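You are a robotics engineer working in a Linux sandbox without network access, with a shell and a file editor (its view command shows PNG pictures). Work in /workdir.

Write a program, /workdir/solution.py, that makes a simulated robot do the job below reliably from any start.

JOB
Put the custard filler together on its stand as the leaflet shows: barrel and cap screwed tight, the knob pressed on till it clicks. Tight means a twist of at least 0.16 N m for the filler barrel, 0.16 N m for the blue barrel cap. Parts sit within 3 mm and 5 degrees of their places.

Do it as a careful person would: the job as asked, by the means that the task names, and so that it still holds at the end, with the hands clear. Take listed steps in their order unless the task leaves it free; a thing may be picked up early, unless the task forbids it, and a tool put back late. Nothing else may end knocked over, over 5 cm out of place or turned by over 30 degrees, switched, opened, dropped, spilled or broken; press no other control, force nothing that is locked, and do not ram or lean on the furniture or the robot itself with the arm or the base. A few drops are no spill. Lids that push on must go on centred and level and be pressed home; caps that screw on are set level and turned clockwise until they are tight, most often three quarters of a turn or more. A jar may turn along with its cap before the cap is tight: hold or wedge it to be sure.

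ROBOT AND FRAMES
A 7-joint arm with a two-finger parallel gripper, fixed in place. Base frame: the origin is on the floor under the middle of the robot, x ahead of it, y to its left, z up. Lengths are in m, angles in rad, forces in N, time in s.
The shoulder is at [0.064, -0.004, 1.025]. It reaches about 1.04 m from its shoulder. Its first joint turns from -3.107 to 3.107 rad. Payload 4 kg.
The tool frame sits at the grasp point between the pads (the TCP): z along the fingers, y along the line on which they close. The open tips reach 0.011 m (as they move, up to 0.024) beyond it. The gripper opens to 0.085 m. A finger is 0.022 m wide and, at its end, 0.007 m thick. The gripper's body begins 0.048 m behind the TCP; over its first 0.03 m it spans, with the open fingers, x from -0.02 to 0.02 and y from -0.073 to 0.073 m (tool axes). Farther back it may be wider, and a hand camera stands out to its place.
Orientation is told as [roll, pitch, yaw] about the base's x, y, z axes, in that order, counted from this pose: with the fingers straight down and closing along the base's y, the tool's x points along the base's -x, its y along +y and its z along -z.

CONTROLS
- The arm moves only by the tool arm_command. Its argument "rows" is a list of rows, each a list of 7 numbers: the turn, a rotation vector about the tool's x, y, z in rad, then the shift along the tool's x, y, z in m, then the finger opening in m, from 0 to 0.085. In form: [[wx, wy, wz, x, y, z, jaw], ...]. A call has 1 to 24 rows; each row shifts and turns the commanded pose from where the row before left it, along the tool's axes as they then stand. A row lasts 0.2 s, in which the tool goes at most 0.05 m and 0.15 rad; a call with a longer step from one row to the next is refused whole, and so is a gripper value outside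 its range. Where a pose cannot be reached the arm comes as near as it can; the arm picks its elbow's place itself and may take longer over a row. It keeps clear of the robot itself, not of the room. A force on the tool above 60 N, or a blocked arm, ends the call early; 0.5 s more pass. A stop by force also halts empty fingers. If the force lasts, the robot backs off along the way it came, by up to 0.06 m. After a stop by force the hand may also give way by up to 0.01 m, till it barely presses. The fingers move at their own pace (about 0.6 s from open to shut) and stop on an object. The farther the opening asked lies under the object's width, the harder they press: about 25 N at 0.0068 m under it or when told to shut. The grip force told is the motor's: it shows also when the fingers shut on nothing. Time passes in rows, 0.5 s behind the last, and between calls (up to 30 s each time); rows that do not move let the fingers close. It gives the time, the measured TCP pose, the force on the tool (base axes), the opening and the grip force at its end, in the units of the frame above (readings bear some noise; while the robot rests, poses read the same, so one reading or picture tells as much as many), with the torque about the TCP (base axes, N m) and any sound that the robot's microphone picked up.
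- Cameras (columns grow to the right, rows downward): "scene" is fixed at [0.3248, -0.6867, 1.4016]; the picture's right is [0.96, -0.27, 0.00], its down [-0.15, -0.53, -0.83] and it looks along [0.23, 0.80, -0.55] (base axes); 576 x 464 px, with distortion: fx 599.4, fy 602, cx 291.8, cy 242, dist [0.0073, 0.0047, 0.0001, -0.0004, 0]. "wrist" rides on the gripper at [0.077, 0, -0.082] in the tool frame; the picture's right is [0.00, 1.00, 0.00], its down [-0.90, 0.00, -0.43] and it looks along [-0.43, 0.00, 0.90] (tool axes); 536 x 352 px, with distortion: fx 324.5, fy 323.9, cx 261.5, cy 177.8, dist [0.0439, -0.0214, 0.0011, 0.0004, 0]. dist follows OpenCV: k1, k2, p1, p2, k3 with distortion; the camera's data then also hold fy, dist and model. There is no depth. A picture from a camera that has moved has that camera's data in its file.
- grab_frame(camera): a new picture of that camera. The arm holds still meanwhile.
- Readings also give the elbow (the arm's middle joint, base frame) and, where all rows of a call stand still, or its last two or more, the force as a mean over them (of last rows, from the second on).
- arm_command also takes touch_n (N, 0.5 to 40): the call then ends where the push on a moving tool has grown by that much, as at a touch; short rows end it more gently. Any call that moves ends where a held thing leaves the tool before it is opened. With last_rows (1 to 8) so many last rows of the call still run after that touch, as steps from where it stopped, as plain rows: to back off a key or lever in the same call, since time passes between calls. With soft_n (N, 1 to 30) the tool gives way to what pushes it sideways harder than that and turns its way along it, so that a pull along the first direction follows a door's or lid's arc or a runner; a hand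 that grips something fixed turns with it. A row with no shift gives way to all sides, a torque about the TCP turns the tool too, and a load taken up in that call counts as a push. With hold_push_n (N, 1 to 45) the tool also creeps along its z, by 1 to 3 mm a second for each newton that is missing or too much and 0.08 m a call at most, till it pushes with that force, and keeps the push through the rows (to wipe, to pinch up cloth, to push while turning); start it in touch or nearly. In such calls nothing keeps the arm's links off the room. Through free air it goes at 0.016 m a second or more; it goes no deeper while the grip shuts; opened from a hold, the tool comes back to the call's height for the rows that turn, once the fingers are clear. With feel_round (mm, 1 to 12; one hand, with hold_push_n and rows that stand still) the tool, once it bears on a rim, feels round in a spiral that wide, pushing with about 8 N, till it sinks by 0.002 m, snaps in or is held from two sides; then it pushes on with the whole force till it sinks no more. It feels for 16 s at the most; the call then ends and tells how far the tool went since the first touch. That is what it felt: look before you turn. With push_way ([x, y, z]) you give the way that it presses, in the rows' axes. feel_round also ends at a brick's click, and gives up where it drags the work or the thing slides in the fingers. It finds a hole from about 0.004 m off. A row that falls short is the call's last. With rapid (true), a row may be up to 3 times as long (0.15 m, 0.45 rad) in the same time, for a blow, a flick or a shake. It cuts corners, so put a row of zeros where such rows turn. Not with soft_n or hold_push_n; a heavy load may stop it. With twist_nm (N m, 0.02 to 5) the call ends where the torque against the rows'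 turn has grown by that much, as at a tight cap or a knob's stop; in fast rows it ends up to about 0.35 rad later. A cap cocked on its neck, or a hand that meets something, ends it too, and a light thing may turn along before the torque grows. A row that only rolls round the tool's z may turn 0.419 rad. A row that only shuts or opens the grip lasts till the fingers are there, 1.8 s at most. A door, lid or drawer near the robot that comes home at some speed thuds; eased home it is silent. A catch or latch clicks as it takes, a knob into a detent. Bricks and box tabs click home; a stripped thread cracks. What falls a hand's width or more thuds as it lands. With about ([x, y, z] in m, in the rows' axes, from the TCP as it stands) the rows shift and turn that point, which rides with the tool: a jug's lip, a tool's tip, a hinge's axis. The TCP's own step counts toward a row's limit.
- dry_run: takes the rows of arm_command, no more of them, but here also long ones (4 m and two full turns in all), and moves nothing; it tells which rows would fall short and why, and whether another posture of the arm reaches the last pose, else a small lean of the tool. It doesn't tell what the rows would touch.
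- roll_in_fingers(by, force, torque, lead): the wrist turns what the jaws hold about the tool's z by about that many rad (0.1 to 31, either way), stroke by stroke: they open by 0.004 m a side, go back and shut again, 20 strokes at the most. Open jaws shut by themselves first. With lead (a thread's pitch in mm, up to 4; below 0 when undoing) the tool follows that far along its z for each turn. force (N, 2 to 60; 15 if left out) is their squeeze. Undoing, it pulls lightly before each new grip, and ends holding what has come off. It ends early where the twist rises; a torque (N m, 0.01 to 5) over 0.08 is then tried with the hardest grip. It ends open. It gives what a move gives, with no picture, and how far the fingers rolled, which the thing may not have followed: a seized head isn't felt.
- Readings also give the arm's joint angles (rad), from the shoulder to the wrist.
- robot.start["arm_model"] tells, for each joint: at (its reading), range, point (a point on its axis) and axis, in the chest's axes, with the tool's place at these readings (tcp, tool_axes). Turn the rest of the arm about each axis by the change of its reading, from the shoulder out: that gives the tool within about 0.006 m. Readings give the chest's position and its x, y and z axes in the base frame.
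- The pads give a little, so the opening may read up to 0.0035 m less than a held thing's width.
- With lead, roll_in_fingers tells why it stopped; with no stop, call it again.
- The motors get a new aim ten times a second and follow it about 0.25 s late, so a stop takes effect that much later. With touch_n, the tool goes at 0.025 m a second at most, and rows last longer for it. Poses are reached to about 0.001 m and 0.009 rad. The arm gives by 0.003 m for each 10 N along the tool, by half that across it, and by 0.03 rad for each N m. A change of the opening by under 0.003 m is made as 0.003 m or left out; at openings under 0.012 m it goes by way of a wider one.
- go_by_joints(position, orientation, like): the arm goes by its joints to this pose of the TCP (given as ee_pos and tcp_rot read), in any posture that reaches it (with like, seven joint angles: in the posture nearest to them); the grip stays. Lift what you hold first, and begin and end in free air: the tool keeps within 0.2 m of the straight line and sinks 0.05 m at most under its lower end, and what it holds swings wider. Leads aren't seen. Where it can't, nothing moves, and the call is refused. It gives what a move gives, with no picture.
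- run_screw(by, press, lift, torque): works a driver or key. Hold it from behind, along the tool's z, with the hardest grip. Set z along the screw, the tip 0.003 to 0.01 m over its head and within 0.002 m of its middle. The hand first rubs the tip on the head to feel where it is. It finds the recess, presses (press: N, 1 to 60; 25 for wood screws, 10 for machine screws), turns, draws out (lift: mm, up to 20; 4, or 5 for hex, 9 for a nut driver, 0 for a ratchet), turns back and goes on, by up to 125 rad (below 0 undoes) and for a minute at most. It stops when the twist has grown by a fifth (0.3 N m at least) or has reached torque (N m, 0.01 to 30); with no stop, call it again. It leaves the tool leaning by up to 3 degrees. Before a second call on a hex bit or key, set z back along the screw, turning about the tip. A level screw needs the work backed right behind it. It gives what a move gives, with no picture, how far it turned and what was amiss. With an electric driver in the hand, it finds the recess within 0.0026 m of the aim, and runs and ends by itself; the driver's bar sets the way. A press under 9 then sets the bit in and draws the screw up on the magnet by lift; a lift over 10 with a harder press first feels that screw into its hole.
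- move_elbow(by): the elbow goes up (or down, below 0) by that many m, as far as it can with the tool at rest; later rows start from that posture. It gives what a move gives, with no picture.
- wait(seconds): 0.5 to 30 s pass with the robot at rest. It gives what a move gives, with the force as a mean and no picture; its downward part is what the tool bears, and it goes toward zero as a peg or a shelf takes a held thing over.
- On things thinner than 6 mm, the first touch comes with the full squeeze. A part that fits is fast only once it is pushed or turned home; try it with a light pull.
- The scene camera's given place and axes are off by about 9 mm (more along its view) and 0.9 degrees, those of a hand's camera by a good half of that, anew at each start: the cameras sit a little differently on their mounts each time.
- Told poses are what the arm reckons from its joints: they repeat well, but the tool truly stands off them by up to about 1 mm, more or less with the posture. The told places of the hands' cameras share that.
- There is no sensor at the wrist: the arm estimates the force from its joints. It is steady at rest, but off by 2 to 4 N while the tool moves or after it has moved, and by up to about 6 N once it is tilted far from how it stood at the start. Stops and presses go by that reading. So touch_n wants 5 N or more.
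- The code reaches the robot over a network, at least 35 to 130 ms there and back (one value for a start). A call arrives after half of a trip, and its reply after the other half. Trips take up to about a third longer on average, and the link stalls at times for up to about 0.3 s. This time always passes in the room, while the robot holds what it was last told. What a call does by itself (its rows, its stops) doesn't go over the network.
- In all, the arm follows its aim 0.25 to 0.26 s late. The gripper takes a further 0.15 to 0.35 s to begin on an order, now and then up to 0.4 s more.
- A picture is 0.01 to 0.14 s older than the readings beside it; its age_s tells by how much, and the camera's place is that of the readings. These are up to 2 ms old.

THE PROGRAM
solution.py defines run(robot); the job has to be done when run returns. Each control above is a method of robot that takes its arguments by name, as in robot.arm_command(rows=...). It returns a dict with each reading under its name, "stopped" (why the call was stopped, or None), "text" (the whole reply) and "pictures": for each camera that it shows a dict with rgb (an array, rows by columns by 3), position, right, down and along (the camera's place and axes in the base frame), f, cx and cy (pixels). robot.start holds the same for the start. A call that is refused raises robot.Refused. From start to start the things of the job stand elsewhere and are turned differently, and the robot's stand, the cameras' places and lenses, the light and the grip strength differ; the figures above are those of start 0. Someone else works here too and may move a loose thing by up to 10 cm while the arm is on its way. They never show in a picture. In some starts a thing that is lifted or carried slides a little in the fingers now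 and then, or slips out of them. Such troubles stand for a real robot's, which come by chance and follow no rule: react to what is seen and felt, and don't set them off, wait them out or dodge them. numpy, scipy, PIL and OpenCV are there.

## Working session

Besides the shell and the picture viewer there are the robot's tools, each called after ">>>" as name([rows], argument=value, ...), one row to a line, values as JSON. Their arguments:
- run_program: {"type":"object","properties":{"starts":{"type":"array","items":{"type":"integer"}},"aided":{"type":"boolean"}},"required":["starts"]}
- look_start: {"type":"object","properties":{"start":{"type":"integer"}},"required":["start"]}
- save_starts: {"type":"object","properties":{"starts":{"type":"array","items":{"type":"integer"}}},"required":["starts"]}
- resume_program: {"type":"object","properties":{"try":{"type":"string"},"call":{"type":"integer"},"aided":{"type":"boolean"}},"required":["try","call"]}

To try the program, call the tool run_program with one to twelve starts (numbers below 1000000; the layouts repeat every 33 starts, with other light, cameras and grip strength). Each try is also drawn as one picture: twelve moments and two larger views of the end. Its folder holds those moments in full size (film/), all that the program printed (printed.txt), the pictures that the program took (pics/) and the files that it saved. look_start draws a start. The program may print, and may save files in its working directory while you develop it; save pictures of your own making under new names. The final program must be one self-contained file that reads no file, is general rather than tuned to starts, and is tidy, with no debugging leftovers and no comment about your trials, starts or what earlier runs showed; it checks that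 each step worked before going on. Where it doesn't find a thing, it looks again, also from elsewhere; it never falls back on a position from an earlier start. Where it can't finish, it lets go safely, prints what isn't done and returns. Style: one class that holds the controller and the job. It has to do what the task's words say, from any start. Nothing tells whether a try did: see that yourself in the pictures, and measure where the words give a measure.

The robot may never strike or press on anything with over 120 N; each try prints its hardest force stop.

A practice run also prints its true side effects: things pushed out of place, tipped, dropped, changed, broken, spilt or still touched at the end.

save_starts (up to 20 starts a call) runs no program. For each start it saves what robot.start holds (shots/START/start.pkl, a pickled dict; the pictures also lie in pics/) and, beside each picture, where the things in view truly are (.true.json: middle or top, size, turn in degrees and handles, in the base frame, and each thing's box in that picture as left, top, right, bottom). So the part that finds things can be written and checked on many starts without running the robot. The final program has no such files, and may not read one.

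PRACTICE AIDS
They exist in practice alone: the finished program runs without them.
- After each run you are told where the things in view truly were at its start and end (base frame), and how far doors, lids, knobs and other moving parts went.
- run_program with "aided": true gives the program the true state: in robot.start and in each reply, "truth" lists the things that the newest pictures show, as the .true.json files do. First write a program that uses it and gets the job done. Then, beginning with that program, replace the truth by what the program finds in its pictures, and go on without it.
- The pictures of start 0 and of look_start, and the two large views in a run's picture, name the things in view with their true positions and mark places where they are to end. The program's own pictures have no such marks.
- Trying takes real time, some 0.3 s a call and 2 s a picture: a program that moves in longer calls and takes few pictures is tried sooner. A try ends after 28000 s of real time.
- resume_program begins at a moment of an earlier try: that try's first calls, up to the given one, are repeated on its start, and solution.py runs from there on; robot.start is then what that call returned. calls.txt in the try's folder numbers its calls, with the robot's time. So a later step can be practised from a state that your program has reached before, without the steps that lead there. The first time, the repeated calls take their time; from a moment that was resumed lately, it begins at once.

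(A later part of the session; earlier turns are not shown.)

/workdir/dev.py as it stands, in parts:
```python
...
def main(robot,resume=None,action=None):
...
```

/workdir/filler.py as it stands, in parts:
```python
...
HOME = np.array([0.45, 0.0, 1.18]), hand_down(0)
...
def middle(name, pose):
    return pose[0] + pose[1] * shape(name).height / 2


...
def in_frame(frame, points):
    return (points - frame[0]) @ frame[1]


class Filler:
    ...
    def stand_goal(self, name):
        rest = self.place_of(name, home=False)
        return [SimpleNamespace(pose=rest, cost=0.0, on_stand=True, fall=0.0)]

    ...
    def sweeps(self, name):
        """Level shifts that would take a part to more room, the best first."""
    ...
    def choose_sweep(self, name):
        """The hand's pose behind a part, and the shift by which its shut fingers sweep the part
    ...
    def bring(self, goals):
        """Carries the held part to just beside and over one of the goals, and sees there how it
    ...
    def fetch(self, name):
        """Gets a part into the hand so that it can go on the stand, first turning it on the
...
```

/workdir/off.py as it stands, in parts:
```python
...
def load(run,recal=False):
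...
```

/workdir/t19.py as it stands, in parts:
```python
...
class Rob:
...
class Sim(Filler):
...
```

```bash
cd /workdir && cat > t30.py <<'E'
from t19 import *
for run,call,name in (('023_start66',781,'knob'),('023_start76',416,'nozzle'),('023_start76',160,'nozzle')):
    D=pickle.load(open(f'runs/{run}/shots.pkl','rb')); st=D['states'][call][1]
    c=Sim(Rob(START)); c.__dict__.update({k:v for k,v in copy.deepcopy(st).items() if k in('arm','board','stand','parts','fitted')}); c.log=[]; c.aim=HOME; c.reading={**c.reading,'joint angles':[1]*7}
    print(run,in_frame(c.board,middle(name,c.parts[name])),c.parts[name][1])
    t=time.time(); sw=c.sweeps(name); print(len(sw),np.round(sw[:5],3),time.time()-t)
    t=time.time(); r=c.choose_sweep(name); print(r,time.time()-t)
    try:
        c.fetch(name); c.bring(c.stand_goal(name)); out='ok'
    except RuntimeError as e: out=str(e)
    print(out,c.log,time.time()-t)
E
OMP_NUM_THREADS=1 timeout 560 python t30.py
```

```text
023_start66 [0.1293 0.0069 0.8228] [ 0.8747  0.0142 -0.4845]
21 [[-0.027  0.065  0.   ]
 [-0.027 -0.065  0.   ]
 [-0.028  0.028  0.   ]
 [-0.028 -0.028  0.   ]
 [-0.042 -0.102  0.   ]] 0.32805466651916504
None 10.153669357299805
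no way to grip the knob ['sweep False 10s'] 35.57655739784241
023_start76 [ 0.1204 -0.0407  0.8221] [0.3856 0.8673 0.3147]
21 [[-0.042 -0.102  0.   ]
 [-0.027 -0.065  0.   ]
 [-0.028 -0.028  0.   ]
 [-0.078 -0.078  0.   ]
 [-0.027  0.065  0.   ]] 0.10471129417419434
((array([ 0.7437, -0.0095,  0.8403]), array([[ 0.9605,  0.0395,  0.2754],
       [-0.0395, -0.9605,  0.2754],
       [ 0.2754, -0.2754, -0.9211]])), array([-0.   , -0.115,  0.   ])) 6.098120212554932
no way to grip the nozzle ['sweep True 6s', 'sweep False 8s'] 53.663750648498535
023_start76 [ 0.1199 -0.0419  0.8222] [0.4405 0.8442 0.3055]
20 [[-0.042 -0.102  0.   ]
 [-0.027 -0.065  0.   ]
 [-0.028 -0.028  0.   ]
 [-0.078 -0.078  0.   ]
 [-0.015 -0.037  0.   ]] 0.1403055191040039
((array([ 0.7411, -0.0087,  0.8403]), array([[ 0.9605,  0.0395,  0.2754],
       [-0.0395, -0.9605,  0.2754],
       [ 0.2754, -0.2754, -0.9211]])), array([-0.   , -0.115,  0.   ])) 5.168919324874878
ok ['sweep True 5s', 'sweep True 7s', 'noz72/t20', '>68,h-3,t22', 'noz68/t44'] 56.98575949668884
```

```bash
cd /workdir && cat > solution.py <<'E'
import sys; sys.path.insert(0,'/workdir')
import dev
def run(robot): dev.main(robot, resume=('023_start69', 548))
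E
sed -n 545,552p runs/023_start69/calls.txt | cut -c1-150; grep -n "^54[0-9] " runs/023_start69/calls.log | cut -c1-150
```

```text
545 901.8 s dry_run
546 904.5 s arm_command
547 905.6 s wait
548 905.6 s grab_frame
549 908.8 s dry_run
550 911.3 s arm_command
551 912.4 s wait
552 912.4 s grab_frame
441:540 shot 98 survey
442:542 arm_ {'rows': 11} t=900.5 p=[0.5827, 0.0328, 1.1203] r=[0.0, 0.0, -2.389] F=[-1.7, 0.1, 1.2] T=[0.08, -0.15, -0.05] o=0.0851 g=0.1 J=[0.32, 0.
443:543 wait {'seconds': 0.5} t=901.5 p=[0.5827, 0.0328, 1.1202] r=[-0.002, 0.0, -2.393] F=[-1.7, 0.1, 1.2] T=[0.08, -0.15, -0.05] o=0.0851 g=0.1 J=[0
444:544 shot 99 survey
445:546 arm_ {'rows': 11} t=904.5 p=[0.5774, 0.0333, 1.1202] r=[0.005, -0.002, -0.988] F=[0.9, -0.1, 0.5] T=[0.21, 0.19, -0.04] o=0.0851 g=0.0 J=[0.19
446:547 wait {'seconds': 0.5} t=905.6 p=[0.5775, 0.0332, 1.1199] r=[0.003, -0.002, -0.991] F=[0.9, -0.2, 0.5] T=[0.21, 0.19, -0.03] o=0.0851 g=0.1 J=[
447:548 shot 100 survey
```

>>> resume_program(try="023_start69", call=548, aided=true)

```text
start 69: the program ran to its end; ended at 1366 s after 259 calls; force stops 0; side effects: none; picture: runs/025_start69/film.png
truly, at the start (base frame, m): brass nozzle middle [0.435, 0.188, 0.814], turned 171.0 degrees; green strainer middle [0.588, 0.148, 0.813], turned 127.0 degrees; piston rod middle [0.569, -0.199, 0.869], turned 158.0 degrees; red stop collar middle [0.462, 0.097, 0.824], turned -177.0 degrees; filler barrel middle [0.479, 0.037, 0.833], turned -98.0 degrees; blue barrel cap middle [0.592, 0.247, 0.817], turned 162.0 degrees; black push knob middle [0.645, -0.199, 0.823], turned 105.0 degrees
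truly, at the end (base frame, m): brass nozzle middle [0.58, 0.03, 0.875], turned -155.0 degrees; green strainer middle [0.58, 0.03, 0.899], turned 148.0 degrees; piston rod middle [0.58, 0.03, 0.969], turned -12.0 degrees; red stop collar middle [0.58, 0.03, 0.995], turned -94.0 degrees; filler barrel middle [0.58, 0.03, 0.923], turned -57.0 degrees; blue barrel cap middle [0.58, 0.03, 0.969], turned 148.0 degrees; black push knob middle [0.58, 0.03, 1.034], turned -65.0 degrees; filler stand middle [0.58, 0.03, 0.847], turned -90.0 degrees; yellow prep board middle [0.58, 0.03, 0.823], turned -90.0 degrees
```

```bash
cd /workdir && cp /tmp/solution_v1.py /tmp/keep_v1.py; cut -c1-220 runs/025_start69/log.txt; cat > solution.py <<'E'
import sys; sys.path.insert(0,'/workdir')
import dev
def run(robot): dev.main(robot, resume=('023_start76', 160))
E
```

```text
548 t906 ===== cap
556 t916 check cap None ['cap d[-0.1 -0.  -1.4] 0.0d s0.19', 'cap d[ 1.6 -1.2 -0.4] 0.0d s0.21', 'cap d[ 0.2  0.  -1.6] 0.0d s0.17', 'cap d[ 0.4 -0.7 -0.7] 4.8d s0.25'] ([0.578, -0.043, 0.835], 131)
571 t935   search cap 1.7mm,-0d 0.68 s0.48 2.6s 3
571 t935 located cap 1.7mm,-0d
571 t935 NO grip cap 1 0.2s
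571 t935 grip cap goals 84 lean 135 tilt 15 head 105 foot [-1.364 -0.     6.956] open 80 9.2s
578 t956   reach cap d[-0.6  0.3  0. ] 0.0d s0.33
586 t966   held ['cap d[0.  0.2 0. ] 0.4d s0.53'] 0.4 cap 1.4mm,-1d
603 t989   search cap 1.3mm,1d 0.80 s0.70 1.8s 3
615 t1003   search cap 1.2mm,1d 0.80 s0.71 2.8s 3
615 t1003 located cap 0.7mm,0d
615 t1003 grip cap goals 1 lean 0 tilt 0 head -120 foot [ 0.    0.   22.32] open 80 0.9s
622 t1019   reach cap d[-0.1 -0.2  0. ] 0.0d s0.49
631 t1032   held ['cap d[-0.2 -0.2 -0.4] 2.3d s0.51'] 0.7 cap 2.3mm,0d
631 t1032   stand pis d[-0.1  0.2  0. ] 0.0d s0.45 [-0.6 -0.2]
636 t1042   lower cap True [ 0.1 -0.1 -2.6] 3 calls
647 t1056 check cap 7.3 ['cap d[0.4 0.8 1.4] 0.0d s0.17', 'cap d[0.5 0.3 2.8] 0.0d s0.53', 'cap d[ 0.5  0.3 -1.7] 0.0d s0.50', 'cap d[-0.1  0.  -0. ] 0.4d s0.52'] ([0.58, 0.03, 0.978], 0)
653 t1066   reach cap d[-0.6  0.1  0. ] 0.0d s0.68
676 t1166   twist 0.26 12 calls
678 t1168 screwed 0.2625
688 t1181 check cap -1.9 ['cap d[ 0.3  0.1 -1.9] 0.0d s0.54', 'cap d[ 0.3  0.2 -6.3] 0.0d s0.52', 'cap d[-0.4  0.2 -5.7] 0.0d s0.29', 'cap d[-0.1  0.1  0.1] 0.3d s0.54'] ([0.58, 0.03, 0.969], 0)
The cap is tight: it stood a twist of 0.26 N m.
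688 t1181 ===== collar
700 t1194   search col 0.9mm,-0d 0.85 s0.61 1.8s 3
700 t1194 located col 0.9mm,-0d
700 t1194 NO grip collar 1 0.1s
700 t1194 grip collar goals 24 lean 78 tilt 12 head 179 foot [-15.65  -0.    21.4 ] open 48 1.2s
706 t1205   reach col d[-0.2 -0.4  0. ] 0.0d s0.56
714 t1220   held ['col d[-1.2  1.2  3.1] 2.5d s0.66'] 0.4 col 1.0mm,0d
731 t1244   search col 1.4mm,1d 0.88 s0.69 1.5s 3
731 t1244 located col 0.7mm,0d
731 t1244 grip collar goals 1 lean 0 tilt 0 head -80 foot [ 0.     0.    27.073] open 48 0.1s
738 t1258   reach col d[ 0.1 -0.3  0. ] 0.0d s0.61
746 t1270   held ['col d[0.2 0.8 0.3] 0.6d s0.62'] 0.3 col 0.5mm,-1d
746 t1270   stand cap d[ 0.1 -0.6  0. ] 0.0d s0.37 [ 0.2 -0.1]
750 t1279   lower collar True [-0.3  0.4 -0.3] 2 calls
761 t1293 check collar 0.1 ['col d[-0.1  0.2  0.1] 0.0d s0.51', 'col d[-0.4  0.   1.3] 0.0d s0.33', 'col d[-0.3  0.2 -0. ] 0.0d s0.24', 'col d[ 0.2  0.2 -0. ] 1.4d s0.55'] ([0.58, 0.03, 0.995], 0)
761 t1293 ===== knob
773 t1307   search kno 0.7mm,1d 0.75 s0.55 2.9s 3
773 t1307 located kno 0.5mm,0d
773 t1307 grip knob goals 1 lean 0 tilt 0 head -120 foot [ 0.     0.    33.619] open 62 0.3s
780 t1323   reach kno d[-0.2 -0.2  0. ] 0.0d s0.43
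788 t1335   held ['kno d[-0.9 -2.3 -3.7] 0.6d s0.47'] 0.2 kno 1.5mm,0d
788 t1335   stand col d[-0.1 -0.2  0. ] 0.0d s0.70 [ 0.1 -0.1]
792 t1342   lower knob True [-0.2  0.2 -0.9] 2 calls
   ! 793 heard: snap | stopped in row 14: the force on the tool changed by as much as was asked; the commanded pose now lies on the row's line, as far along as the tool got
804 t1359 check knob -0.8 ['kno d[-0.7  0.3 -0.7] 0.0d s0.49', 'kno d[-0.7  0.3 -5.3] 0.0d s0.50', 'kno d[-0.7  0.3 -9.7] 0.0d s0.48', 'kno d[ 0.1 -0.   0.1] 1.6d s0.50'] ([0.58, 0.03, 1.034], 0)
804 t1359 free hand None
The filler is put together.
real 620 s, cpu 40 s
```

>>> resume_program(try="023_start76", call=160, aided=true)

```text
start 76: the program ran to its end; ended at 1220 s after 523 calls; force stops 0; side effects: none; picture: runs/026_start76/film.png
truly, at the start (base frame, m): brass nozzle middle [0.563, 0.114, 0.833], turned 170.0 degrees; green strainer middle [0.52, 0.005, 0.813], turned -96.0 degrees; piston rod middle [0.62, -0.396, 0.813], turned 40.0 degrees; red stop collar middle [0.644, -0.207, 0.824], turned 149.0 degrees; filler barrel middle [0.671, 0.168, 0.833], turned -39.0 degrees; blue barrel cap middle [0.518, 0.189, 0.817], turned 4.0 degrees; black push knob middle [0.578, -0.143, 0.823], turned 165.0 degrees
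truly, at the end (base frame, m): brass nozzle middle [0.631, -0.02, 0.875], turned 175.0 degrees; green strainer middle [0.631, -0.021, 0.899], turned -66.0 degrees; piston rod middle [0.631, -0.02, 0.969], turned 40.0 degrees; red stop collar middle [0.631, -0.02, 0.995], turned -161.0 degrees; filler barrel middle [0.631, -0.02, 0.923], turned -88.0 degrees; blue barrel cap middle [0.631, -0.02, 0.969], turned 14.0 degrees; black push knob middle [0.631, -0.02, 1.034], turned -146.0 degrees; filler stand middle [0.631, -0.02, 0.847], turned -90.0 degrees; yellow prep board middle [0.63, -0.02, 0.823], turned -90.0 degrees
```

```bash
cd /workdir && cut -c1-200 runs/026_start76/log.txt | head -60; cat > solution.py <<'E'
import sys; sys.path.insert(0,'/workdir')
import dev
def run(robot): dev.main(robot)
E
```

```text
160 t272 ===== nozzle
168 t283 check nozzle None ['noz d[ 0.1  0.3 -1.6] 0.0d s0.31', 'noz d[ 0.6  0.5 -3.1] 0.0d s0.33', 'noz d[-0.   0.3 -0.7] 0.0d s0.22', 'noz d[-0.1 -1.3 -2. ] 5.0d s0.30'] ([0.751, -0.062, 0.821], 71)
181 t298   search noz 0.6mm,1d 0.74 s0.62 2.2s 3
181 t298 located noz 0.6mm,1d
181 t298 NO grip nozzle 1 0.5s
181 t298 NO grip nozzle 60 5.2s
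181 t298 NO grip nozzle 20 2.3s
181 t298 NO grip nozzle 1 0.3s
181 t298 NO grip nozzle 60 5.0s
181 t298 NO grip nozzle 20 1.9s
204 t361   search noz 0.7mm,-0d 0.73 s0.43 2.3s 3
204 t361 located noz 0.7mm,-0d
204 t361 NO grip nozzle 1 0.3s
204 t361 NO grip nozzle 60 4.7s
204 t361 NO grip nozzle 20 2.1s
204 t361 NO grip nozzle 1 0.3s
204 t361 NO grip nozzle 60 4.7s
204 t361 NO grip nozzle 20 1.7s
226 t420   search noz 0.9mm,0d 0.71 s0.17 2.0s 3
226 t420 located noz 0.9mm,0d
226 t420 NO grip nozzle 1 0.1s
226 t420 grip nozzle goals 60 lean 105 tilt 22 head 4 foot [-33.637   0.      8.901] open 61 3.4s
233 t437   reach noz d[0.4 0.3 0. ] 0.0d s0.68
241 t450   held ['noz d[-0.1  0.2  3.4] 0.6d s0.46'] 0.3 noz 0.4mm,-0d
259 t474   search noz 0.7mm,0d 0.79 s0.42 2.0s 3
259 t474   search col 0.6mm,0d 0.94 s0.73 1.9s 3
259 t474   search kno 0.6mm,3d 0.68 s0.57 1.7s 3
259 t474 located noz 0.7mm,0d
259 t474 grip nozzle goals 1 lean 24 tilt 44 head -122 foot [-16.269   0.     53.295] open 61 2.2s
266 t496   reach noz d[-0.2 -0.1  0. ] 0.0d s0.80
275 t508   held ['noz d[-0.9 -1.1 -1.7] 5.6d s0.71'] 0.2 noz 1.3mm,0d
275 t508   stand nec d[0.  0.1 0. ] 0.0d s0.54 [-0.4 -0.5]
279 t516   lower nozzle True [0.1 0.4 2.3] 2 calls
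290 t531 check nozzle 0.1 ['noz d[-0.1 -0.1  0.1] 0.0d s0.82', 'noz d[-0.1 -0.1 -4.4] 0.0d s0.83', 'noz d[ 0.1  0.  -1. ] 0.0d s0.36', 'noz d[-0.2 -0.   0. ] 0.5d s0.82'] ([0.63, -0.02, 0.875], 0)
290 t531 ===== strainer
302 t547   search str 0.9mm,1d 0.96 s0.83 2.5s 3
302 t547 located str 0.8mm,0d
302 t547 grip strainer goals 1 lean 0 tilt 0 head -100 foot [ 0.     0.    24.754] open 61 0.6s
308 t558   reach str d[-0.2  0.1  0. ] 0.0d s0.79
317 t568   held ['str d[ 0.3 -1.4  2.1] 3.1d s0.76'] 0.2 str 0.2mm,0d
317 t568   stand noz d[ 0.  -0.1  0. ] 0.0d s0.76 [-0.5 -0.6]
321 t575   lower strainer True [ 0.2 -0.1 -0. ] 2 calls
332 t588 check strainer 0.5 ['str d[-0.  -0.6  0.5] 0.0d s0.76', 'str d[-0.  -0.6 -4. ] 0.0d s0.76', 'str d[-0.2 -0.4  1.9] 0.0d s0.37', 'str d[ 0. -0.  0.] 0.9d s0.76'] ([0.63, -0.021, 0.899], 0)
332 t588 ===== barrel
344 t604   search bar 1.3mm,0d 0.67 s0.55 4.9s 3
344 t604 located bar 0.8mm,0d
344 t604 grip barrel goals 1 lean 0 tilt 0 head -80 foot [ 0.     0.    87.999] open 72 0.4s
350 t617   reach bar d[0.  0.3 0. ] 0.0d s0.57
358 t625   held ['bar d[-0.2  0.8 -1.5] 0.2d s0.49'] 0.3 bar 0.9mm,0d
358 t625   stand str d[0. 0. 0.] 0.0d s0.72 [-0.4 -0.8]
362 t633   lower barrel True [ 0.2  0.8 -0.2] 2 calls
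373 t646 check barrel 9.1 ['bar d[-0.3  0.   2. ] 0.0d s0.36', 'bar d[-0.5 -0.9  2.2] 0.0d s0.42', 'bar d[-0.3  0.6  0.1] 0.0d s0.53', 'bar d[-0. -0. -0.] 0.1d s0.54'] ([0.63, -0.02, 0.932], 0)
379 t657   reach bar d[ 0.1 -0.1  0. ] 0.0d s0.57
406 t756   twist 0.34 16 calls
408 t758 screwed 0.3416666666666666
417 t770 check barrel 0.3 ['bar d[ 0.5 -0.2  0.3] 0.0d s0.51', 'bar d[ 0.5 -0.2 -4.1] 0.0d s0.51', 'bar d[ 0.3 -0.9 -2.5] 0.0d s0.34', 'bar d[-0.1  0.   0. ] 0.2d s0.52'] ([0.63, -0.02, 0.923], 0)
The barrel is tight: it stood a twist of 0.34 N m.
417 t770 ===== piston
429 t786   search pis 1.5mm,-0d 0.87 s0.74 2.0s 3
429 t786 located pis 1.5mm,-0d
```

View /workdir/runs/026_start76/film.png

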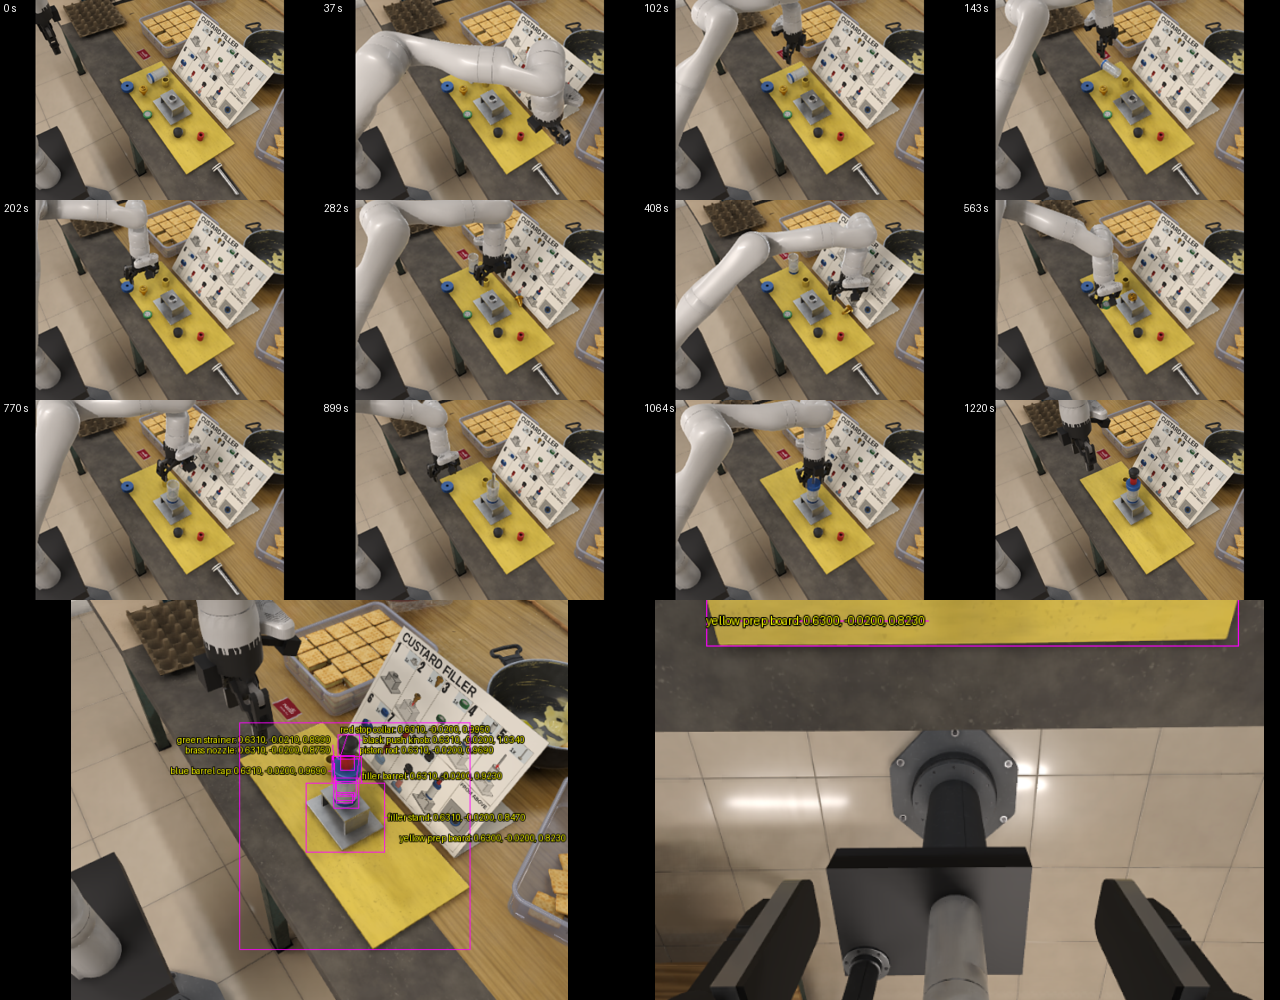

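>>> run_program(starts=[147,158,165,167,170,171,173,177,182,184,187,193], aided=true)

```text
start 147: the program ran to its end; ended at 1036 s after 570 calls; force stops 0; side effects: none; picture: runs/027_start147/film.png
truly, at the start (base frame, m): brass nozzle middle [0.698, 0.24, 0.833], turned 162.0 degrees; green strainer middle [0.634, 0.244, 0.813], turned -100.0 degrees; piston rod middle [0.74, -0.159, 0.869], turned -113.0 degrees; red stop collar middle [0.589, -0.196, 0.813], turned -91.0 degrees; filler barrel middle [0.813, 0.25, 0.833], turned -93.0 degrees; blue barrel cap middle [0.603, 0.092, 0.816], turned 104.0 degrees; black push knob middle [0.639, -0.12, 0.823], turned 95.0 degrees; filler stand middle [0.73, -0.02, 0.847], turned -90.0 degrees; yellow prep board middle [0.73, -0.02, 0.823], turned -90.0 degrees
truly, at the end (base frame, m): brass nozzle middle [0.73, -0.021, 0.875], turned 139.0 degrees; green strainer middle [0.73, -0.021, 0.899], turned 46.0 degrees; piston rod middle [0.73, -0.02, 0.969], turned -84.0 degrees; red stop collar middle [0.73, -0.02, 0.995], turned 145.0 degrees; filler barrel middle [0.73, -0.02, 0.923], turned -80.0 degrees; blue barrel cap middle [0.73, -0.02, 0.969], turned 110.0 degrees; black push knob middle [0.73, -0.02, 1.034], turned -135.0 degrees; filler stand middle [0.73, -0.02, 0.847], turned -90.0 degrees

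start 158: the program ran to its end; ended at 1206 s after 716 calls; force stops 0; side effects: none; picture: runs/027_start158/film.png
truly, at the start (base frame, m): brass nozzle middle [0.589, 0.181, 0.833], turned 58.0 degrees; green strainer middle [0.568, 0.075, 0.813], turned 47.0 degrees; piston rod middle [0.693, 0.044, 0.869], turned -23.0 degrees; red stop collar middle [0.733, -0.377, 0.813], turned -176.0 degrees; filler barrel middle [0.731, 0.164, 0.833], turned -23.0 degrees; blue barrel cap middle [0.565, -0.038, 0.817], turned -141.0 degrees; black push knob middle [0.658, -0.204, 0.823], turned 149.0 degrees; filler stand middle [0.68, -0.07, 0.847], turned -90.0 degrees; yellow prep board middle [0.68, -0.07, 0.823], turned -90.0 degrees
truly, at the end (base frame, m): brass nozzle middle [0.68, -0.071, 0.875], turned -151.0 degrees; green strainer middle [0.68, -0.071, 0.899], turned -163.0 degrees; piston rod middle [0.681, -0.07, 0.969], turned 142.0 degrees; red stop collar middle [0.681, -0.07, 0.995], turned -144.0 degrees; filler barrel middle [0.681, -0.07, 0.923], turned -134.0 degrees; blue barrel cap middle [0.681, -0.07, 0.969], turned -19.0 degrees; black push knob middle [0.681, -0.07, 1.034], turned -50.0 degrees; filler stand middle [0.681, -0.07, 0.847], turned -90.0 degrees; yellow prep board middle [0.68, -0.07, 0.823], turned -90.0 degrees

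start 165: the program ran to its end; ended at 992 s after 557 calls; force stops 0; side effects: none; picture: runs/027_start165/film.png
truly, at the start (base frame, m): brass nozzle middle [0.485, 0.175, 0.814], turned 57.0 degrees; green strainer middle [0.676, 0.321, 0.811], turned -14.0 degrees; piston rod middle [0.595, -0.208, 0.869], turned 35.0 degrees; red stop collar middle [0.667, -0.282, 0.813], turned -178.0 degrees; filler barrel middle [0.509, 0.074, 0.833], turned -130.0 degrees; blue barrel cap middle [0.543, 0.317, 0.816], turned 35.0 degrees; black push knob middle [0.61, -0.084, 0.823], turned -8.0 degrees; filler stand middle [0.63, 0.03, 0.847], turned -90.0 degrees; yellow prep board middle [0.63, 0.03, 0.823], turned -90.0 degrees; filler leaflet middle [0.865, 0.03, 0.933], turned -90.0 degrees
truly, at the end (base frame, m): brass nozzle middle [0.632, 0.031, 0.875], turned -65.0 degrees; green strainer middle [0.632, 0.031, 0.899], turned -7.0 degrees; piston rod middle [0.631, 0.031, 0.969], turned -136.0 degrees; red stop collar middle [0.632, 0.031, 0.995], turned -137.0 degrees; filler barrel middle [0.631, 0.03, 0.923], turned -39.0 degrees; blue barrel cap middle [0.631, 0.03, 0.97], turned 13.0 degrees; black push knob middle [0.631, 0.031, 1.034], turned 172.0 degrees; filler stand middle [0.631, 0.03, 0.847], turned -90.0 degrees; yellow prep board middle [0.631, 0.03, 0.823], turned -90.0 degrees

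start 167: the program ran to its end; ended at 887 s after 480 calls; force stops 0; side effects: none; picture: runs/027_start167/film.png
truly, at the start (base frame, m): brass nozzle middle [0.534, 0.025, 0.814], turned -114.0 degrees; green strainer middle [0.682, 0.158, 0.813], turned 73.0 degrees; piston rod middle [0.563, -0.171, 0.869], turned 114.0 degrees; red stop collar middle [0.67, -0.279, 0.813], turned 10.0 degrees; filler barrel middle [0.57, 0.292, 0.833], turned -64.0 degrees; blue barrel cap middle [0.587, 0.185, 0.817], turned 124.0 degrees; black push knob middle [0.583, -0.044, 0.823], turned 98.0 degrees
truly, at the end (base frame, m): brass nozzle middle [0.682, 0.031, 0.875], turned -45.0 degrees; green strainer middle [0.682, 0.031, 0.899], turned 163.0 degrees; piston rod middle [0.681, 0.03, 0.969], turned -176.0 degrees; red stop collar middle [0.681, 0.031, 0.995], turned 78.0 degrees; filler barrel middle [0.681, 0.03, 0.923], turned -60.0 degrees; blue barrel cap middle [0.681, 0.03, 0.969], turned -76.0 degrees; black push knob middle [0.681, 0.03, 1.034], turned -172.0 degrees; filler stand middle [0.681, 0.03, 0.847], turned -90.0 degrees; yellow prep board middle [0.681, 0.03, 0.823], turned -90.0 degrees

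start 170: the program ran to its end; ended at 887 s after 493 calls; force stops 0; side effects: none; picture: runs/027_start170/film.png
truly, at the start (base frame, m): brass nozzle middle [0.7, 0.099, 0.833], turned 10.0 degrees; green strainer middle [0.565, 0.107, 0.813], turned -100.0 degrees; piston rod middle [0.589, -0.202, 0.869], turned 93.0 degrees; red stop collar middle [0.578, -0.319, 0.824], turned 52.0 degrees; filler barrel middle [0.724, 0.2, 0.833], turned -22.0 degrees; blue barrel cap middle [0.63, 0.145, 0.817], turned -90.0 degrees; black push knob middle [0.547, -0.023, 0.82], turned -24.0 degrees
truly, at the end (base frame, m): brass nozzle middle [0.68, -0.071, 0.875], turned 160.0 degrees; green strainer middle [0.68, -0.071, 0.899], turned -20.0 degrees; piston rod middle [0.68, -0.071, 0.969], turned -96.0 degrees; red stop collar middle [0.681, -0.07, 0.995], turned -117.0 degrees; filler barrel middle [0.68, -0.07, 0.923], turned 49.0 degrees; blue barrel cap middle [0.68, -0.07, 0.969], turned 60.0 degrees; black push knob middle [0.68, -0.071, 1.034], turned -88.0 degrees; filler stand middle [0.68, -0.07, 0.847], turned -90.0 degrees; yellow prep board middle [0.68, -0.07, 0.823], turned -90.0 degrees

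start 171: the program ran to its end; ended at 1111 s after 638 calls; force stops 0; side effects: none; picture: runs/027_start171/film.png
truly, at the start (base frame, m): brass nozzle middle [0.646, 0.124, 0.833], turned 40.0 degrees; green strainer middle [0.554, 0.073, 0.812], turned 39.0 degrees; piston rod middle [0.727, -0.147, 0.869], turned -95.0 degrees; red stop collar middle [0.697, -0.263, 0.824], turned 146.0 degrees; filler barrel middle [0.721, 0.172, 0.833], turned -133.0 degrees; blue barrel cap middle [0.644, 0.266, 0.816], turned 144.0 degrees; black push knob middle [0.618, -0.293, 0.823], turned 73.0 degrees
truly, at the end (base frame, m): brass nozzle middle [0.68, -0.021, 0.875], turned 70.0 degrees; green strainer middle [0.68, -0.021, 0.899], turned -32.0 degrees; piston rod middle [0.681, -0.02, 0.969], turned -94.0 degrees; red stop collar middle [0.68, -0.02, 0.995], turned 157.0 degrees; filler barrel middle [0.68, -0.02, 0.923], turned -170.0 degrees; blue barrel cap middle [0.68, -0.02, 0.969], turned -15.0 degrees; black push knob middle [0.681, -0.02, 1.034], turned -107.0 degrees; filler stand middle [0.68, -0.02, 0.847], turned -90.0 degrees; yellow prep board middle [0.68, -0.02, 0.823], turned -90.0 degrees

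start 173: the program ran to its end; ended at 823 s after 465 calls; force stops 0; side effects: none; picture: runs/027_start173/film.png
truly, at the start (base frame, m): brass nozzle middle [0.717, 0.14, 0.833], turned 114.0 degrees; green strainer middle [0.573, -0.038, 0.813], turned -106.0 degrees; piston rod middle [0.584, 0.066, 0.869], turned -80.0 degrees; red stop collar middle [0.677, -0.258, 0.824], turned 100.0 degrees; filler barrel middle [0.721, 0.258, 0.833], turned -137.0 degrees; blue barrel cap middle [0.557, 0.154, 0.817], turned -9.0 degrees; black push knob middle [0.731, -0.182, 0.823], turned -52.0 degrees
truly, at the end (base frame, m): brass nozzle middle [0.681, -0.021, 0.875], turned -51.0 degrees; green strainer middle [0.682, -0.021, 0.899], turned -86.0 degrees; piston rod middle [0.681, -0.021, 0.969], turned -40.0 degrees; red stop collar middle [0.681, -0.02, 0.995], turned 139.0 degrees; filler barrel middle [0.681, -0.02, 0.923], turned -89.0 degrees; blue barrel cap middle [0.681, -0.02, 0.969], turned -79.0 degrees; black push knob middle [0.681, -0.021, 1.034], turned 68.0 degrees; filler stand middle [0.681, -0.02, 0.847], turned -90.0 degrees; yellow prep board middle [0.68, -0.02, 0.823], turned -90.0 degrees

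start 177: the program ran to its end; ended at 846 s after 474 calls; force stops 0; side effects: none; picture: runs/027_start177/film.png
truly, at the start (base frame, m): brass nozzle middle [0.501, 0.269, 0.825], turned -4.0 degrees; green strainer middle [0.501, 0.03, 0.811], turned 164.0 degrees; piston rod middle [0.522, -0.074, 0.869], turned -130.0 degrees; red stop collar middle [0.709, -0.237, 0.824], turned -168.0 degrees; filler barrel middle [0.639, 0.188, 0.833], turned -116.0 degrees; blue barrel cap middle [0.67, 0.32, 0.815], turned -10.0 degrees; black push knob middle [0.503, -0.162, 0.822], turned 26.0 degrees; filler stand middle [0.63, 0.03, 0.847], turned -90.0 degrees; yellow prep board middle [0.63, 0.03, 0.823], turned -90.0 degrees
truly, at the end (base frame, m): brass nozzle middle [0.631, 0.03, 0.875], turned 63.0 degrees; green strainer middle [0.631, 0.03, 0.899], turned -123.0 degrees; piston rod middle [0.63, 0.03, 0.969], turned 50.0 degrees; red stop collar middle [0.631, 0.03, 0.995], turned -18.0 degrees; filler barrel middle [0.631, 0.03, 0.923], turned 40.0 degrees; blue barrel cap middle [0.631, 0.03, 0.969], turned -19.0 degrees; black push knob middle [0.63, 0.03, 1.034], turned 93.0 degrees; filler stand middle [0.631, 0.03, 0.847], turned -90.0 degrees; yellow prep board middle [0.63, 0.03, 0.823], turned -90.0 degrees

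start 182: the program ran to its end; ended at 972 s after 536 calls; force stops 0; side effects: none; picture: runs/027_start182/film.png
truly, at the start (base frame, m): brass nozzle middle [0.545, 0.155, 0.833], turned 15.0 degrees; green strainer middle [0.617, 0.173, 0.813], turned -153.0 degrees; piston rod middle [0.687, -0.348, 0.813], turned 9.0 degrees; red stop collar middle [0.544, -0.048, 0.824], turned -66.0 degrees; filler barrel middle [0.711, 0.277, 0.833], turned -125.0 degrees; blue barrel cap middle [0.507, 0.312, 0.814], turned 166.0 degrees; black push knob middle [0.607, -0.259, 0.821], turned -47.0 degrees; filler stand middle [0.63, 0.03, 0.847], turned -90.0 degrees; yellow prep board middle [0.63, 0.03, 0.823], turned -90.0 degrees
truly, at the end (base frame, m): piston rod middle [0.63, 0.029, 0.969], turned -80.0 degrees; red stop collar middle [0.631, 0.03, 0.995], turned 24.0 degrees; filler barrel middle [0.631, 0.03, 0.923], turned -60.0 degrees; blue barrel cap middle [0.631, 0.03, 0.969], turned -78.0 degrees; black push knob middle [0.63, 0.029, 1.034], turned 109.0 degrees; filler stand middle [0.631, 0.03, 0.847], turned -90.0 degrees; yellow prep board middle [0.63, 0.03, 0.823], turned -90.0 degrees

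start 184: the program ran to its end; ended at 1076 s after 600 calls; force stops 0; side effects: none; picture: runs/027_start184/film.png
truly, at the start (base frame, m): brass nozzle middle [0.452, -0.03, 0.825], turned -35.0 degrees; green strainer middle [0.607, 0.125, 0.813], turned 83.0 degrees; piston rod middle [0.61, -0.437, 0.813], turned -2.0 degrees; red stop collar middle [0.494, -0.235, 0.824], turned 54.0 degrees; filler barrel middle [0.53, 0.252, 0.829], turned -50.0 degrees; blue barrel cap middle [0.466, 0.198, 0.815], turned -170.0 degrees; black push knob middle [0.561, -0.207, 0.823], turned -4.0 degrees; filler stand middle [0.58, -0.07, 0.847], turned -90.0 degrees; yellow prep board middle [0.58, -0.07, 0.823], turned -90.0 degrees
truly, at the end (base frame, m): brass nozzle middle [0.581, -0.069, 0.875], turned 124.0 degrees; green strainer middle [0.58, -0.07, 0.899], turned -112.0 degrees; piston rod middle [0.581, -0.07, 0.969], turned -48.0 degrees; red stop collar middle [0.58, -0.07, 0.995], turned -116.0 degrees; filler barrel middle [0.58, -0.07, 0.923], turned -137.0 degrees; blue barrel cap middle [0.58, -0.07, 0.969], turned -71.0 degrees; black push knob middle [0.581, -0.07, 1.034], turned 176.0 degrees; filler stand middle [0.58, -0.07, 0.847], turned -90.0 degrees; yellow prep board middle [0.58, -0.07, 0.823], turned -90.0 degrees

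start 187: the program ran to its end; ended at 858 s after 469 calls; force stops 0; side effects: none; picture: runs/027_start187/film.png
truly, at the start (base frame, m): brass nozzle middle [0.58, 0.21, 0.836], turned -90.0 degrees; green strainer middle [0.561, 0.274, 0.813], turned 15.0 degrees; piston rod middle [0.42, -0.001, 0.869], turned -25.0 degrees; red stop collar middle [0.614, -0.191, 0.824], turned -55.0 degrees; filler barrel middle [0.421, 0.212, 0.833], turned 7.0 degrees; blue barrel cap middle [0.411, 0.309, 0.817], turned -123.0 degrees; black push knob middle [0.433, -0.09, 0.823], turned 38.0 degrees; filler stand middle [0.53, 0.08, 0.847], turned -90.0 degrees; yellow prep board middle [0.53, 0.08, 0.823], turned -90.0 degrees; filler leaflet middle [0.765, 0.08, 0.933], turned -90.0 degrees
truly, at the end (base frame, m): brass nozzle middle [0.531, 0.08, 0.875], turned 120.0 degrees; green strainer middle [0.53, 0.079, 0.899], turned 35.0 degrees; piston rod middle [0.53, 0.08, 0.969], turned 15.0 degrees; red stop collar middle [0.531, 0.08, 0.995], turned -75.0 degrees; filler barrel middle [0.53, 0.08, 0.923], turned 179.0 degrees; blue barrel cap middle [0.53, 0.08, 0.969], turned -113.0 degrees; black push knob middle [0.53, 0.08, 1.034], turned 88.0 degrees; filler stand middle [0.53, 0.08, 0.847], turned -90.0 degrees; yellow prep board middle [0.53, 0.08, 0.823], turned -90.0 degrees; filler leaflet middle [0.765, 0.08, 0.933], turned -90.0 degrees

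start 193: the program ran to its end; ended at 962 s after 527 calls; force stops 0; side effects: none; picture: runs/027_start193/film.png
truly, at the start (base frame, m): brass nozzle middle [0.479, 0.086, 0.833], turned -158.0 degrees; green strainer middle [0.526, 0.201, 0.813], turned -90.0 degrees; piston rod middle [0.631, -0.236, 0.869], turned -180.0 degrees; red stop collar middle [0.528, -0.221, 0.824], turned -133.0 degrees; filler barrel middle [0.559, 0.285, 0.833], turned -79.0 degrees; blue barrel cap middle [0.471, 0.307, 0.815], turned -77.0 degrees; black push knob middle [0.495, -0.127, 0.823], turned -45.0 degrees
truly, at the end (base frame, m): brass nozzle middle [0.581, 0.03, 0.875], turned 3.0 degrees; green strainer middle [0.581, 0.03, 0.899], turned -90.0 degrees; piston rod middle [0.581, 0.03, 0.969], turned 10.0 degrees; red stop collar middle [0.581, 0.03, 0.995], turned 67.0 degrees; filler barrel middle [0.581, 0.03, 0.923], turned 50.0 degrees; blue barrel cap middle [0.581, 0.03, 0.969], turned 46.0 degrees; black push knob middle [0.581, 0.03, 1.034], turned 145.0 degrees; filler stand middle [0.581, 0.03, 0.847], turned -90.0 degrees; yellow prep board middle [0.58, 0.03, 0.823], turned -90.0 degrees
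```

```bash
cd /workdir; for r in runs/027_*; do echo "== $r"; grep -h "Setback\|Error\|FAULT\|put together\|Not done\|is tight\|check piston\|check nozzle\|check strainer" $r/log.txt | cut -c1-75 | uniq -c; done
```

```text
== runs/027_start147
      1 162 t283 check nozzle -0.2 ['noz d[ 0.3 -0.3 -0.2] 0.0d s0.76', 'noz d[ 0.3
      1 203 t341 check strainer 0.2 ['str d[-0.  -1.2  0.2] 0.0d s0.65', 'str d[-0.
      1 The barrel is tight: it stood a twist of 0.32 N m.
      1 333 t609 check piston 2.4 ['pis d[-1.  -1.3  2.4] 0.0d s0.63', 'pis d[-1.  
      1 Setback: the cap slipped out of the fingers.
      1 The cap is tight: it stood a twist of 0.33 N m.
      1 The filler is put together.
== runs/027_start158
      1 145 t252 check nozzle -1.1 ['noz d[-0.  -0.2 -1.1] 0.0d s0.67', 'noz d[-0.1
      1 187 t316 check strainer -0.8 ['str d[ 0.5 -0.6 -0.8] 0.0d s0.66', 'str d[ 0
      1 The barrel is tight: it stood a twist of 0.32 N m.
      1 Setback: it is not clear how the piston sits in the fingers.
      1 387 t655 check piston None ['pis d[ 0.8  2.2 -2.8] 0.0d s0.23', 'pis d[ 0.8
      1 431 t722 check piston -0.8 ['pis d[-0.7 -0.6 -0.8] 0.0d s0.52', 'pis d[-0.7
      1 Setback: the cap slipped out of the fingers.
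      1 The cap is tight: it stood a twist of 0.32 N m.
      1 The filler is put together.
== runs/027_start165
      1 114 t205 check nozzle -0.3 ['noz d[-0.3  0.2 -0.3] 0.0d s0.74', 'noz d[-0.3
      1 156 t266 check strainer 0.1 ['str d[0.7 0.1 0.1] 0.0d s0.72', 'str d[ 0.7  
      1 The barrel is tight: it stood a twist of 0.38 N m.
      1 297 t538 check piston 0.2 ['pis d[-0.5  0.2  0.2] 0.0d s0.64', 'pis d[-0.5 
      1 Setback: the cap is no longer where it was.
      1 The cap is tight: it stood a twist of 0.36 N m.
      1 The filler is put together.
== runs/027_start167
      1 106 t196 check nozzle 0.1 ['noz d[0.3 0.8 0.1] 0.0d s0.77', 'noz d[ 0.3  0.
      1 149 t258 check strainer 0.3 ['str d[0.4 0.9 0.3] 0.0d s0.74', 'str d[ 0.4  
      1 The barrel is tight: it stood a twist of 0.28 N m.
      1 275 t506 check piston 0.8 ['pis d[ 0.2 -0.2  0.8] 0.0d s0.68', 'pis d[ 0.2 
      1 The cap is tight: it stood a twist of 0.30 N m.
      1 The filler is put together.
== runs/027_start170
      1 156 t258 check nozzle -1.1 ['noz d[-0.5 -0.2 -1.1] 0.0d s0.55', 'noz d[-0.5
      1 197 t317 check strainer -0.2 ['str d[-0.1 -0.1 -0.2] 0.0d s0.71', 'str d[-0
      1 The barrel is tight: it stood a twist of 0.30 N m.
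      1 329 t573 check piston -0.2 ['pis d[-0.1 -1.  -0.2] 0.0d s0.61', 'pis d[-0.1
      1 The cap is tight: it stood a twist of 0.43 N m.
      1 The filler is put together.
== runs/027_start171
      1 Setback: the barrel is no longer where it was.
      1 Setback: the nozzle slipped out of the fingers.
      1 248 t404 check nozzle -0.7 ['noz d[-0.2  0.2 -0.7] 0.0d s0.78', 'noz d[-0.2
      1 289 t460 check strainer -0.5 ['str d[ 0.1 -0.4 -0.5] 0.0d s0.72', 'str d[ 0
      1 Setback: the barrel slipped out of the fingers.
      1 The barrel is tight: it stood a twist of 0.55 N m.
      1 462 t784 check piston -0.2 ['pis d[-0.4 -0.3 -0.2] 0.0d s0.65', 'pis d[-0.4
      1 The cap is tight: it stood a twist of 0.29 N m.
      1 The filler is put together.
== runs/027_start173
      1 128 t215 check nozzle -0.3 ['noz d[ 0.  -0.1 -0.3] 0.0d s0.61', 'noz d[ 0. 
      1 170 t270 check strainer 0.1 ['str d[ 0.4 -0.1  0.1] 0.0d s0.74', 'str d[ 0.
      1 The barrel is tight: it stood a twist of 0.36 N m.
      1 295 t511 check piston 0.0 ['pis d[ 0.4 -0.1  0. ] 0.0d s0.72', 'pis d[ 0.4 
      1 The cap is tight: it stood a twist of 0.31 N m.
      1 The filler is put together.
== runs/027_start177
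      1 139 t225 check nozzle -0.1 ['noz d[ 0.  -0.1 -0.1] 0.0d s0.69', 'noz d[ 0. 
      1 180 t282 check strainer -0.0 ['str d[ 0.3 -0.1 -0. ] 0.0d s0.76', 'str d[ 0
      1 The barrel is tight: it stood a twist of 0.36 N m.
      1 308 t540 check piston 0.1 ['pis d[-0.6  0.4  0.1] 0.0d s0.66', 'pis d[-0.6 
      1 The cap is tight: it stood a twist of 0.35 N m.
      1 The filler is put together.
== runs/027_start182
      1 127 t220 check nozzle -1.0 ['noz d[-0.4 -0.3 -1. ] 0.0d s0.73', 'noz d[-0.4
      1 168 t280 check strainer -0.2 ['str d[ 0.6 -0.1 -0.2] 0.0d s0.70', 'str d[ 0
      1 The barrel is tight: it stood a twist of 0.41 N m.
      1 357 t629 check piston -0.1 ['pis d[ 0.3 -0.6 -0.2] 0.0d s0.65', 'pis d[ 0.3
      1 The cap is tight: it stood a twist of 0.32 N m.
      1 The filler is put together.
== runs/027_start184
      1 113 t201 check nozzle -0.8 ['noz d[ 0.2  0.3 -0.8] 0.0d s0.76', 'noz d[ 0.2
      1 Setback: the strainer slipped out of the fingers.
      1 177 t302 check strainer None ['str d[ 0.2 -0.2 -1.3] 0.0d s0.36', 'str d[ 0
      1 219 t359 check strainer -0.7 ['str d[ 0.2 -0.5 -0.7] 0.0d s0.71', 'str d[ 0
      1 The barrel is tight: it stood a twist of 0.33 N m.
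      1 423 t733 check piston -0.0 ['pis d[-0.6  0.  -0. ] 0.0d s0.62', 'pis d[-0.6
      1 The cap is tight: it stood a twist of 0.37 N m.
      1 The filler is put together.
== runs/027_start187
      1 132 t231 check nozzle -0.5 ['noz d[ 0.1 -0.4 -0.5] 0.0d s0.74', 'noz d[ 0.1
      1 173 t284 check strainer -0.4 ['str d[-0.4 -0.1 -0.4] 0.0d s0.74', 'str d[-0
      1 The barrel is tight: it stood a twist of 0.40 N m.
      1 295 t532 check piston -0.1 ['pis d[-0.3  0.1 -0.1] 0.0d s0.67', 'pis d[-0.3
      1 The cap is tight: it stood a twist of 0.27 N m.
      1 The filler is put together.
== runs/027_start193
      1 131 t222 check nozzle 0.9 ['noz d[0.5 0.1 0.9] 0.0d s0.69', 'noz d[ 0.5  0.
      1 Setback: the fingers missed the strainer.
      1 228 t366 check strainer 0.7 ['str d[0.7 0.6 0.7] 0.0d s0.67', 'str d[ 0.6  
      1 The barrel is tight: it stood a twist of 0.38 N m.
      1 355 t629 check piston 0.9 ['pis d[-0.4 -0.3  0.9] 0.0d s0.60', 'pis d[-0.4 
      1 The cap is tight: it stood a twist of 0.26 N m.
      1 The filler is put together.
```

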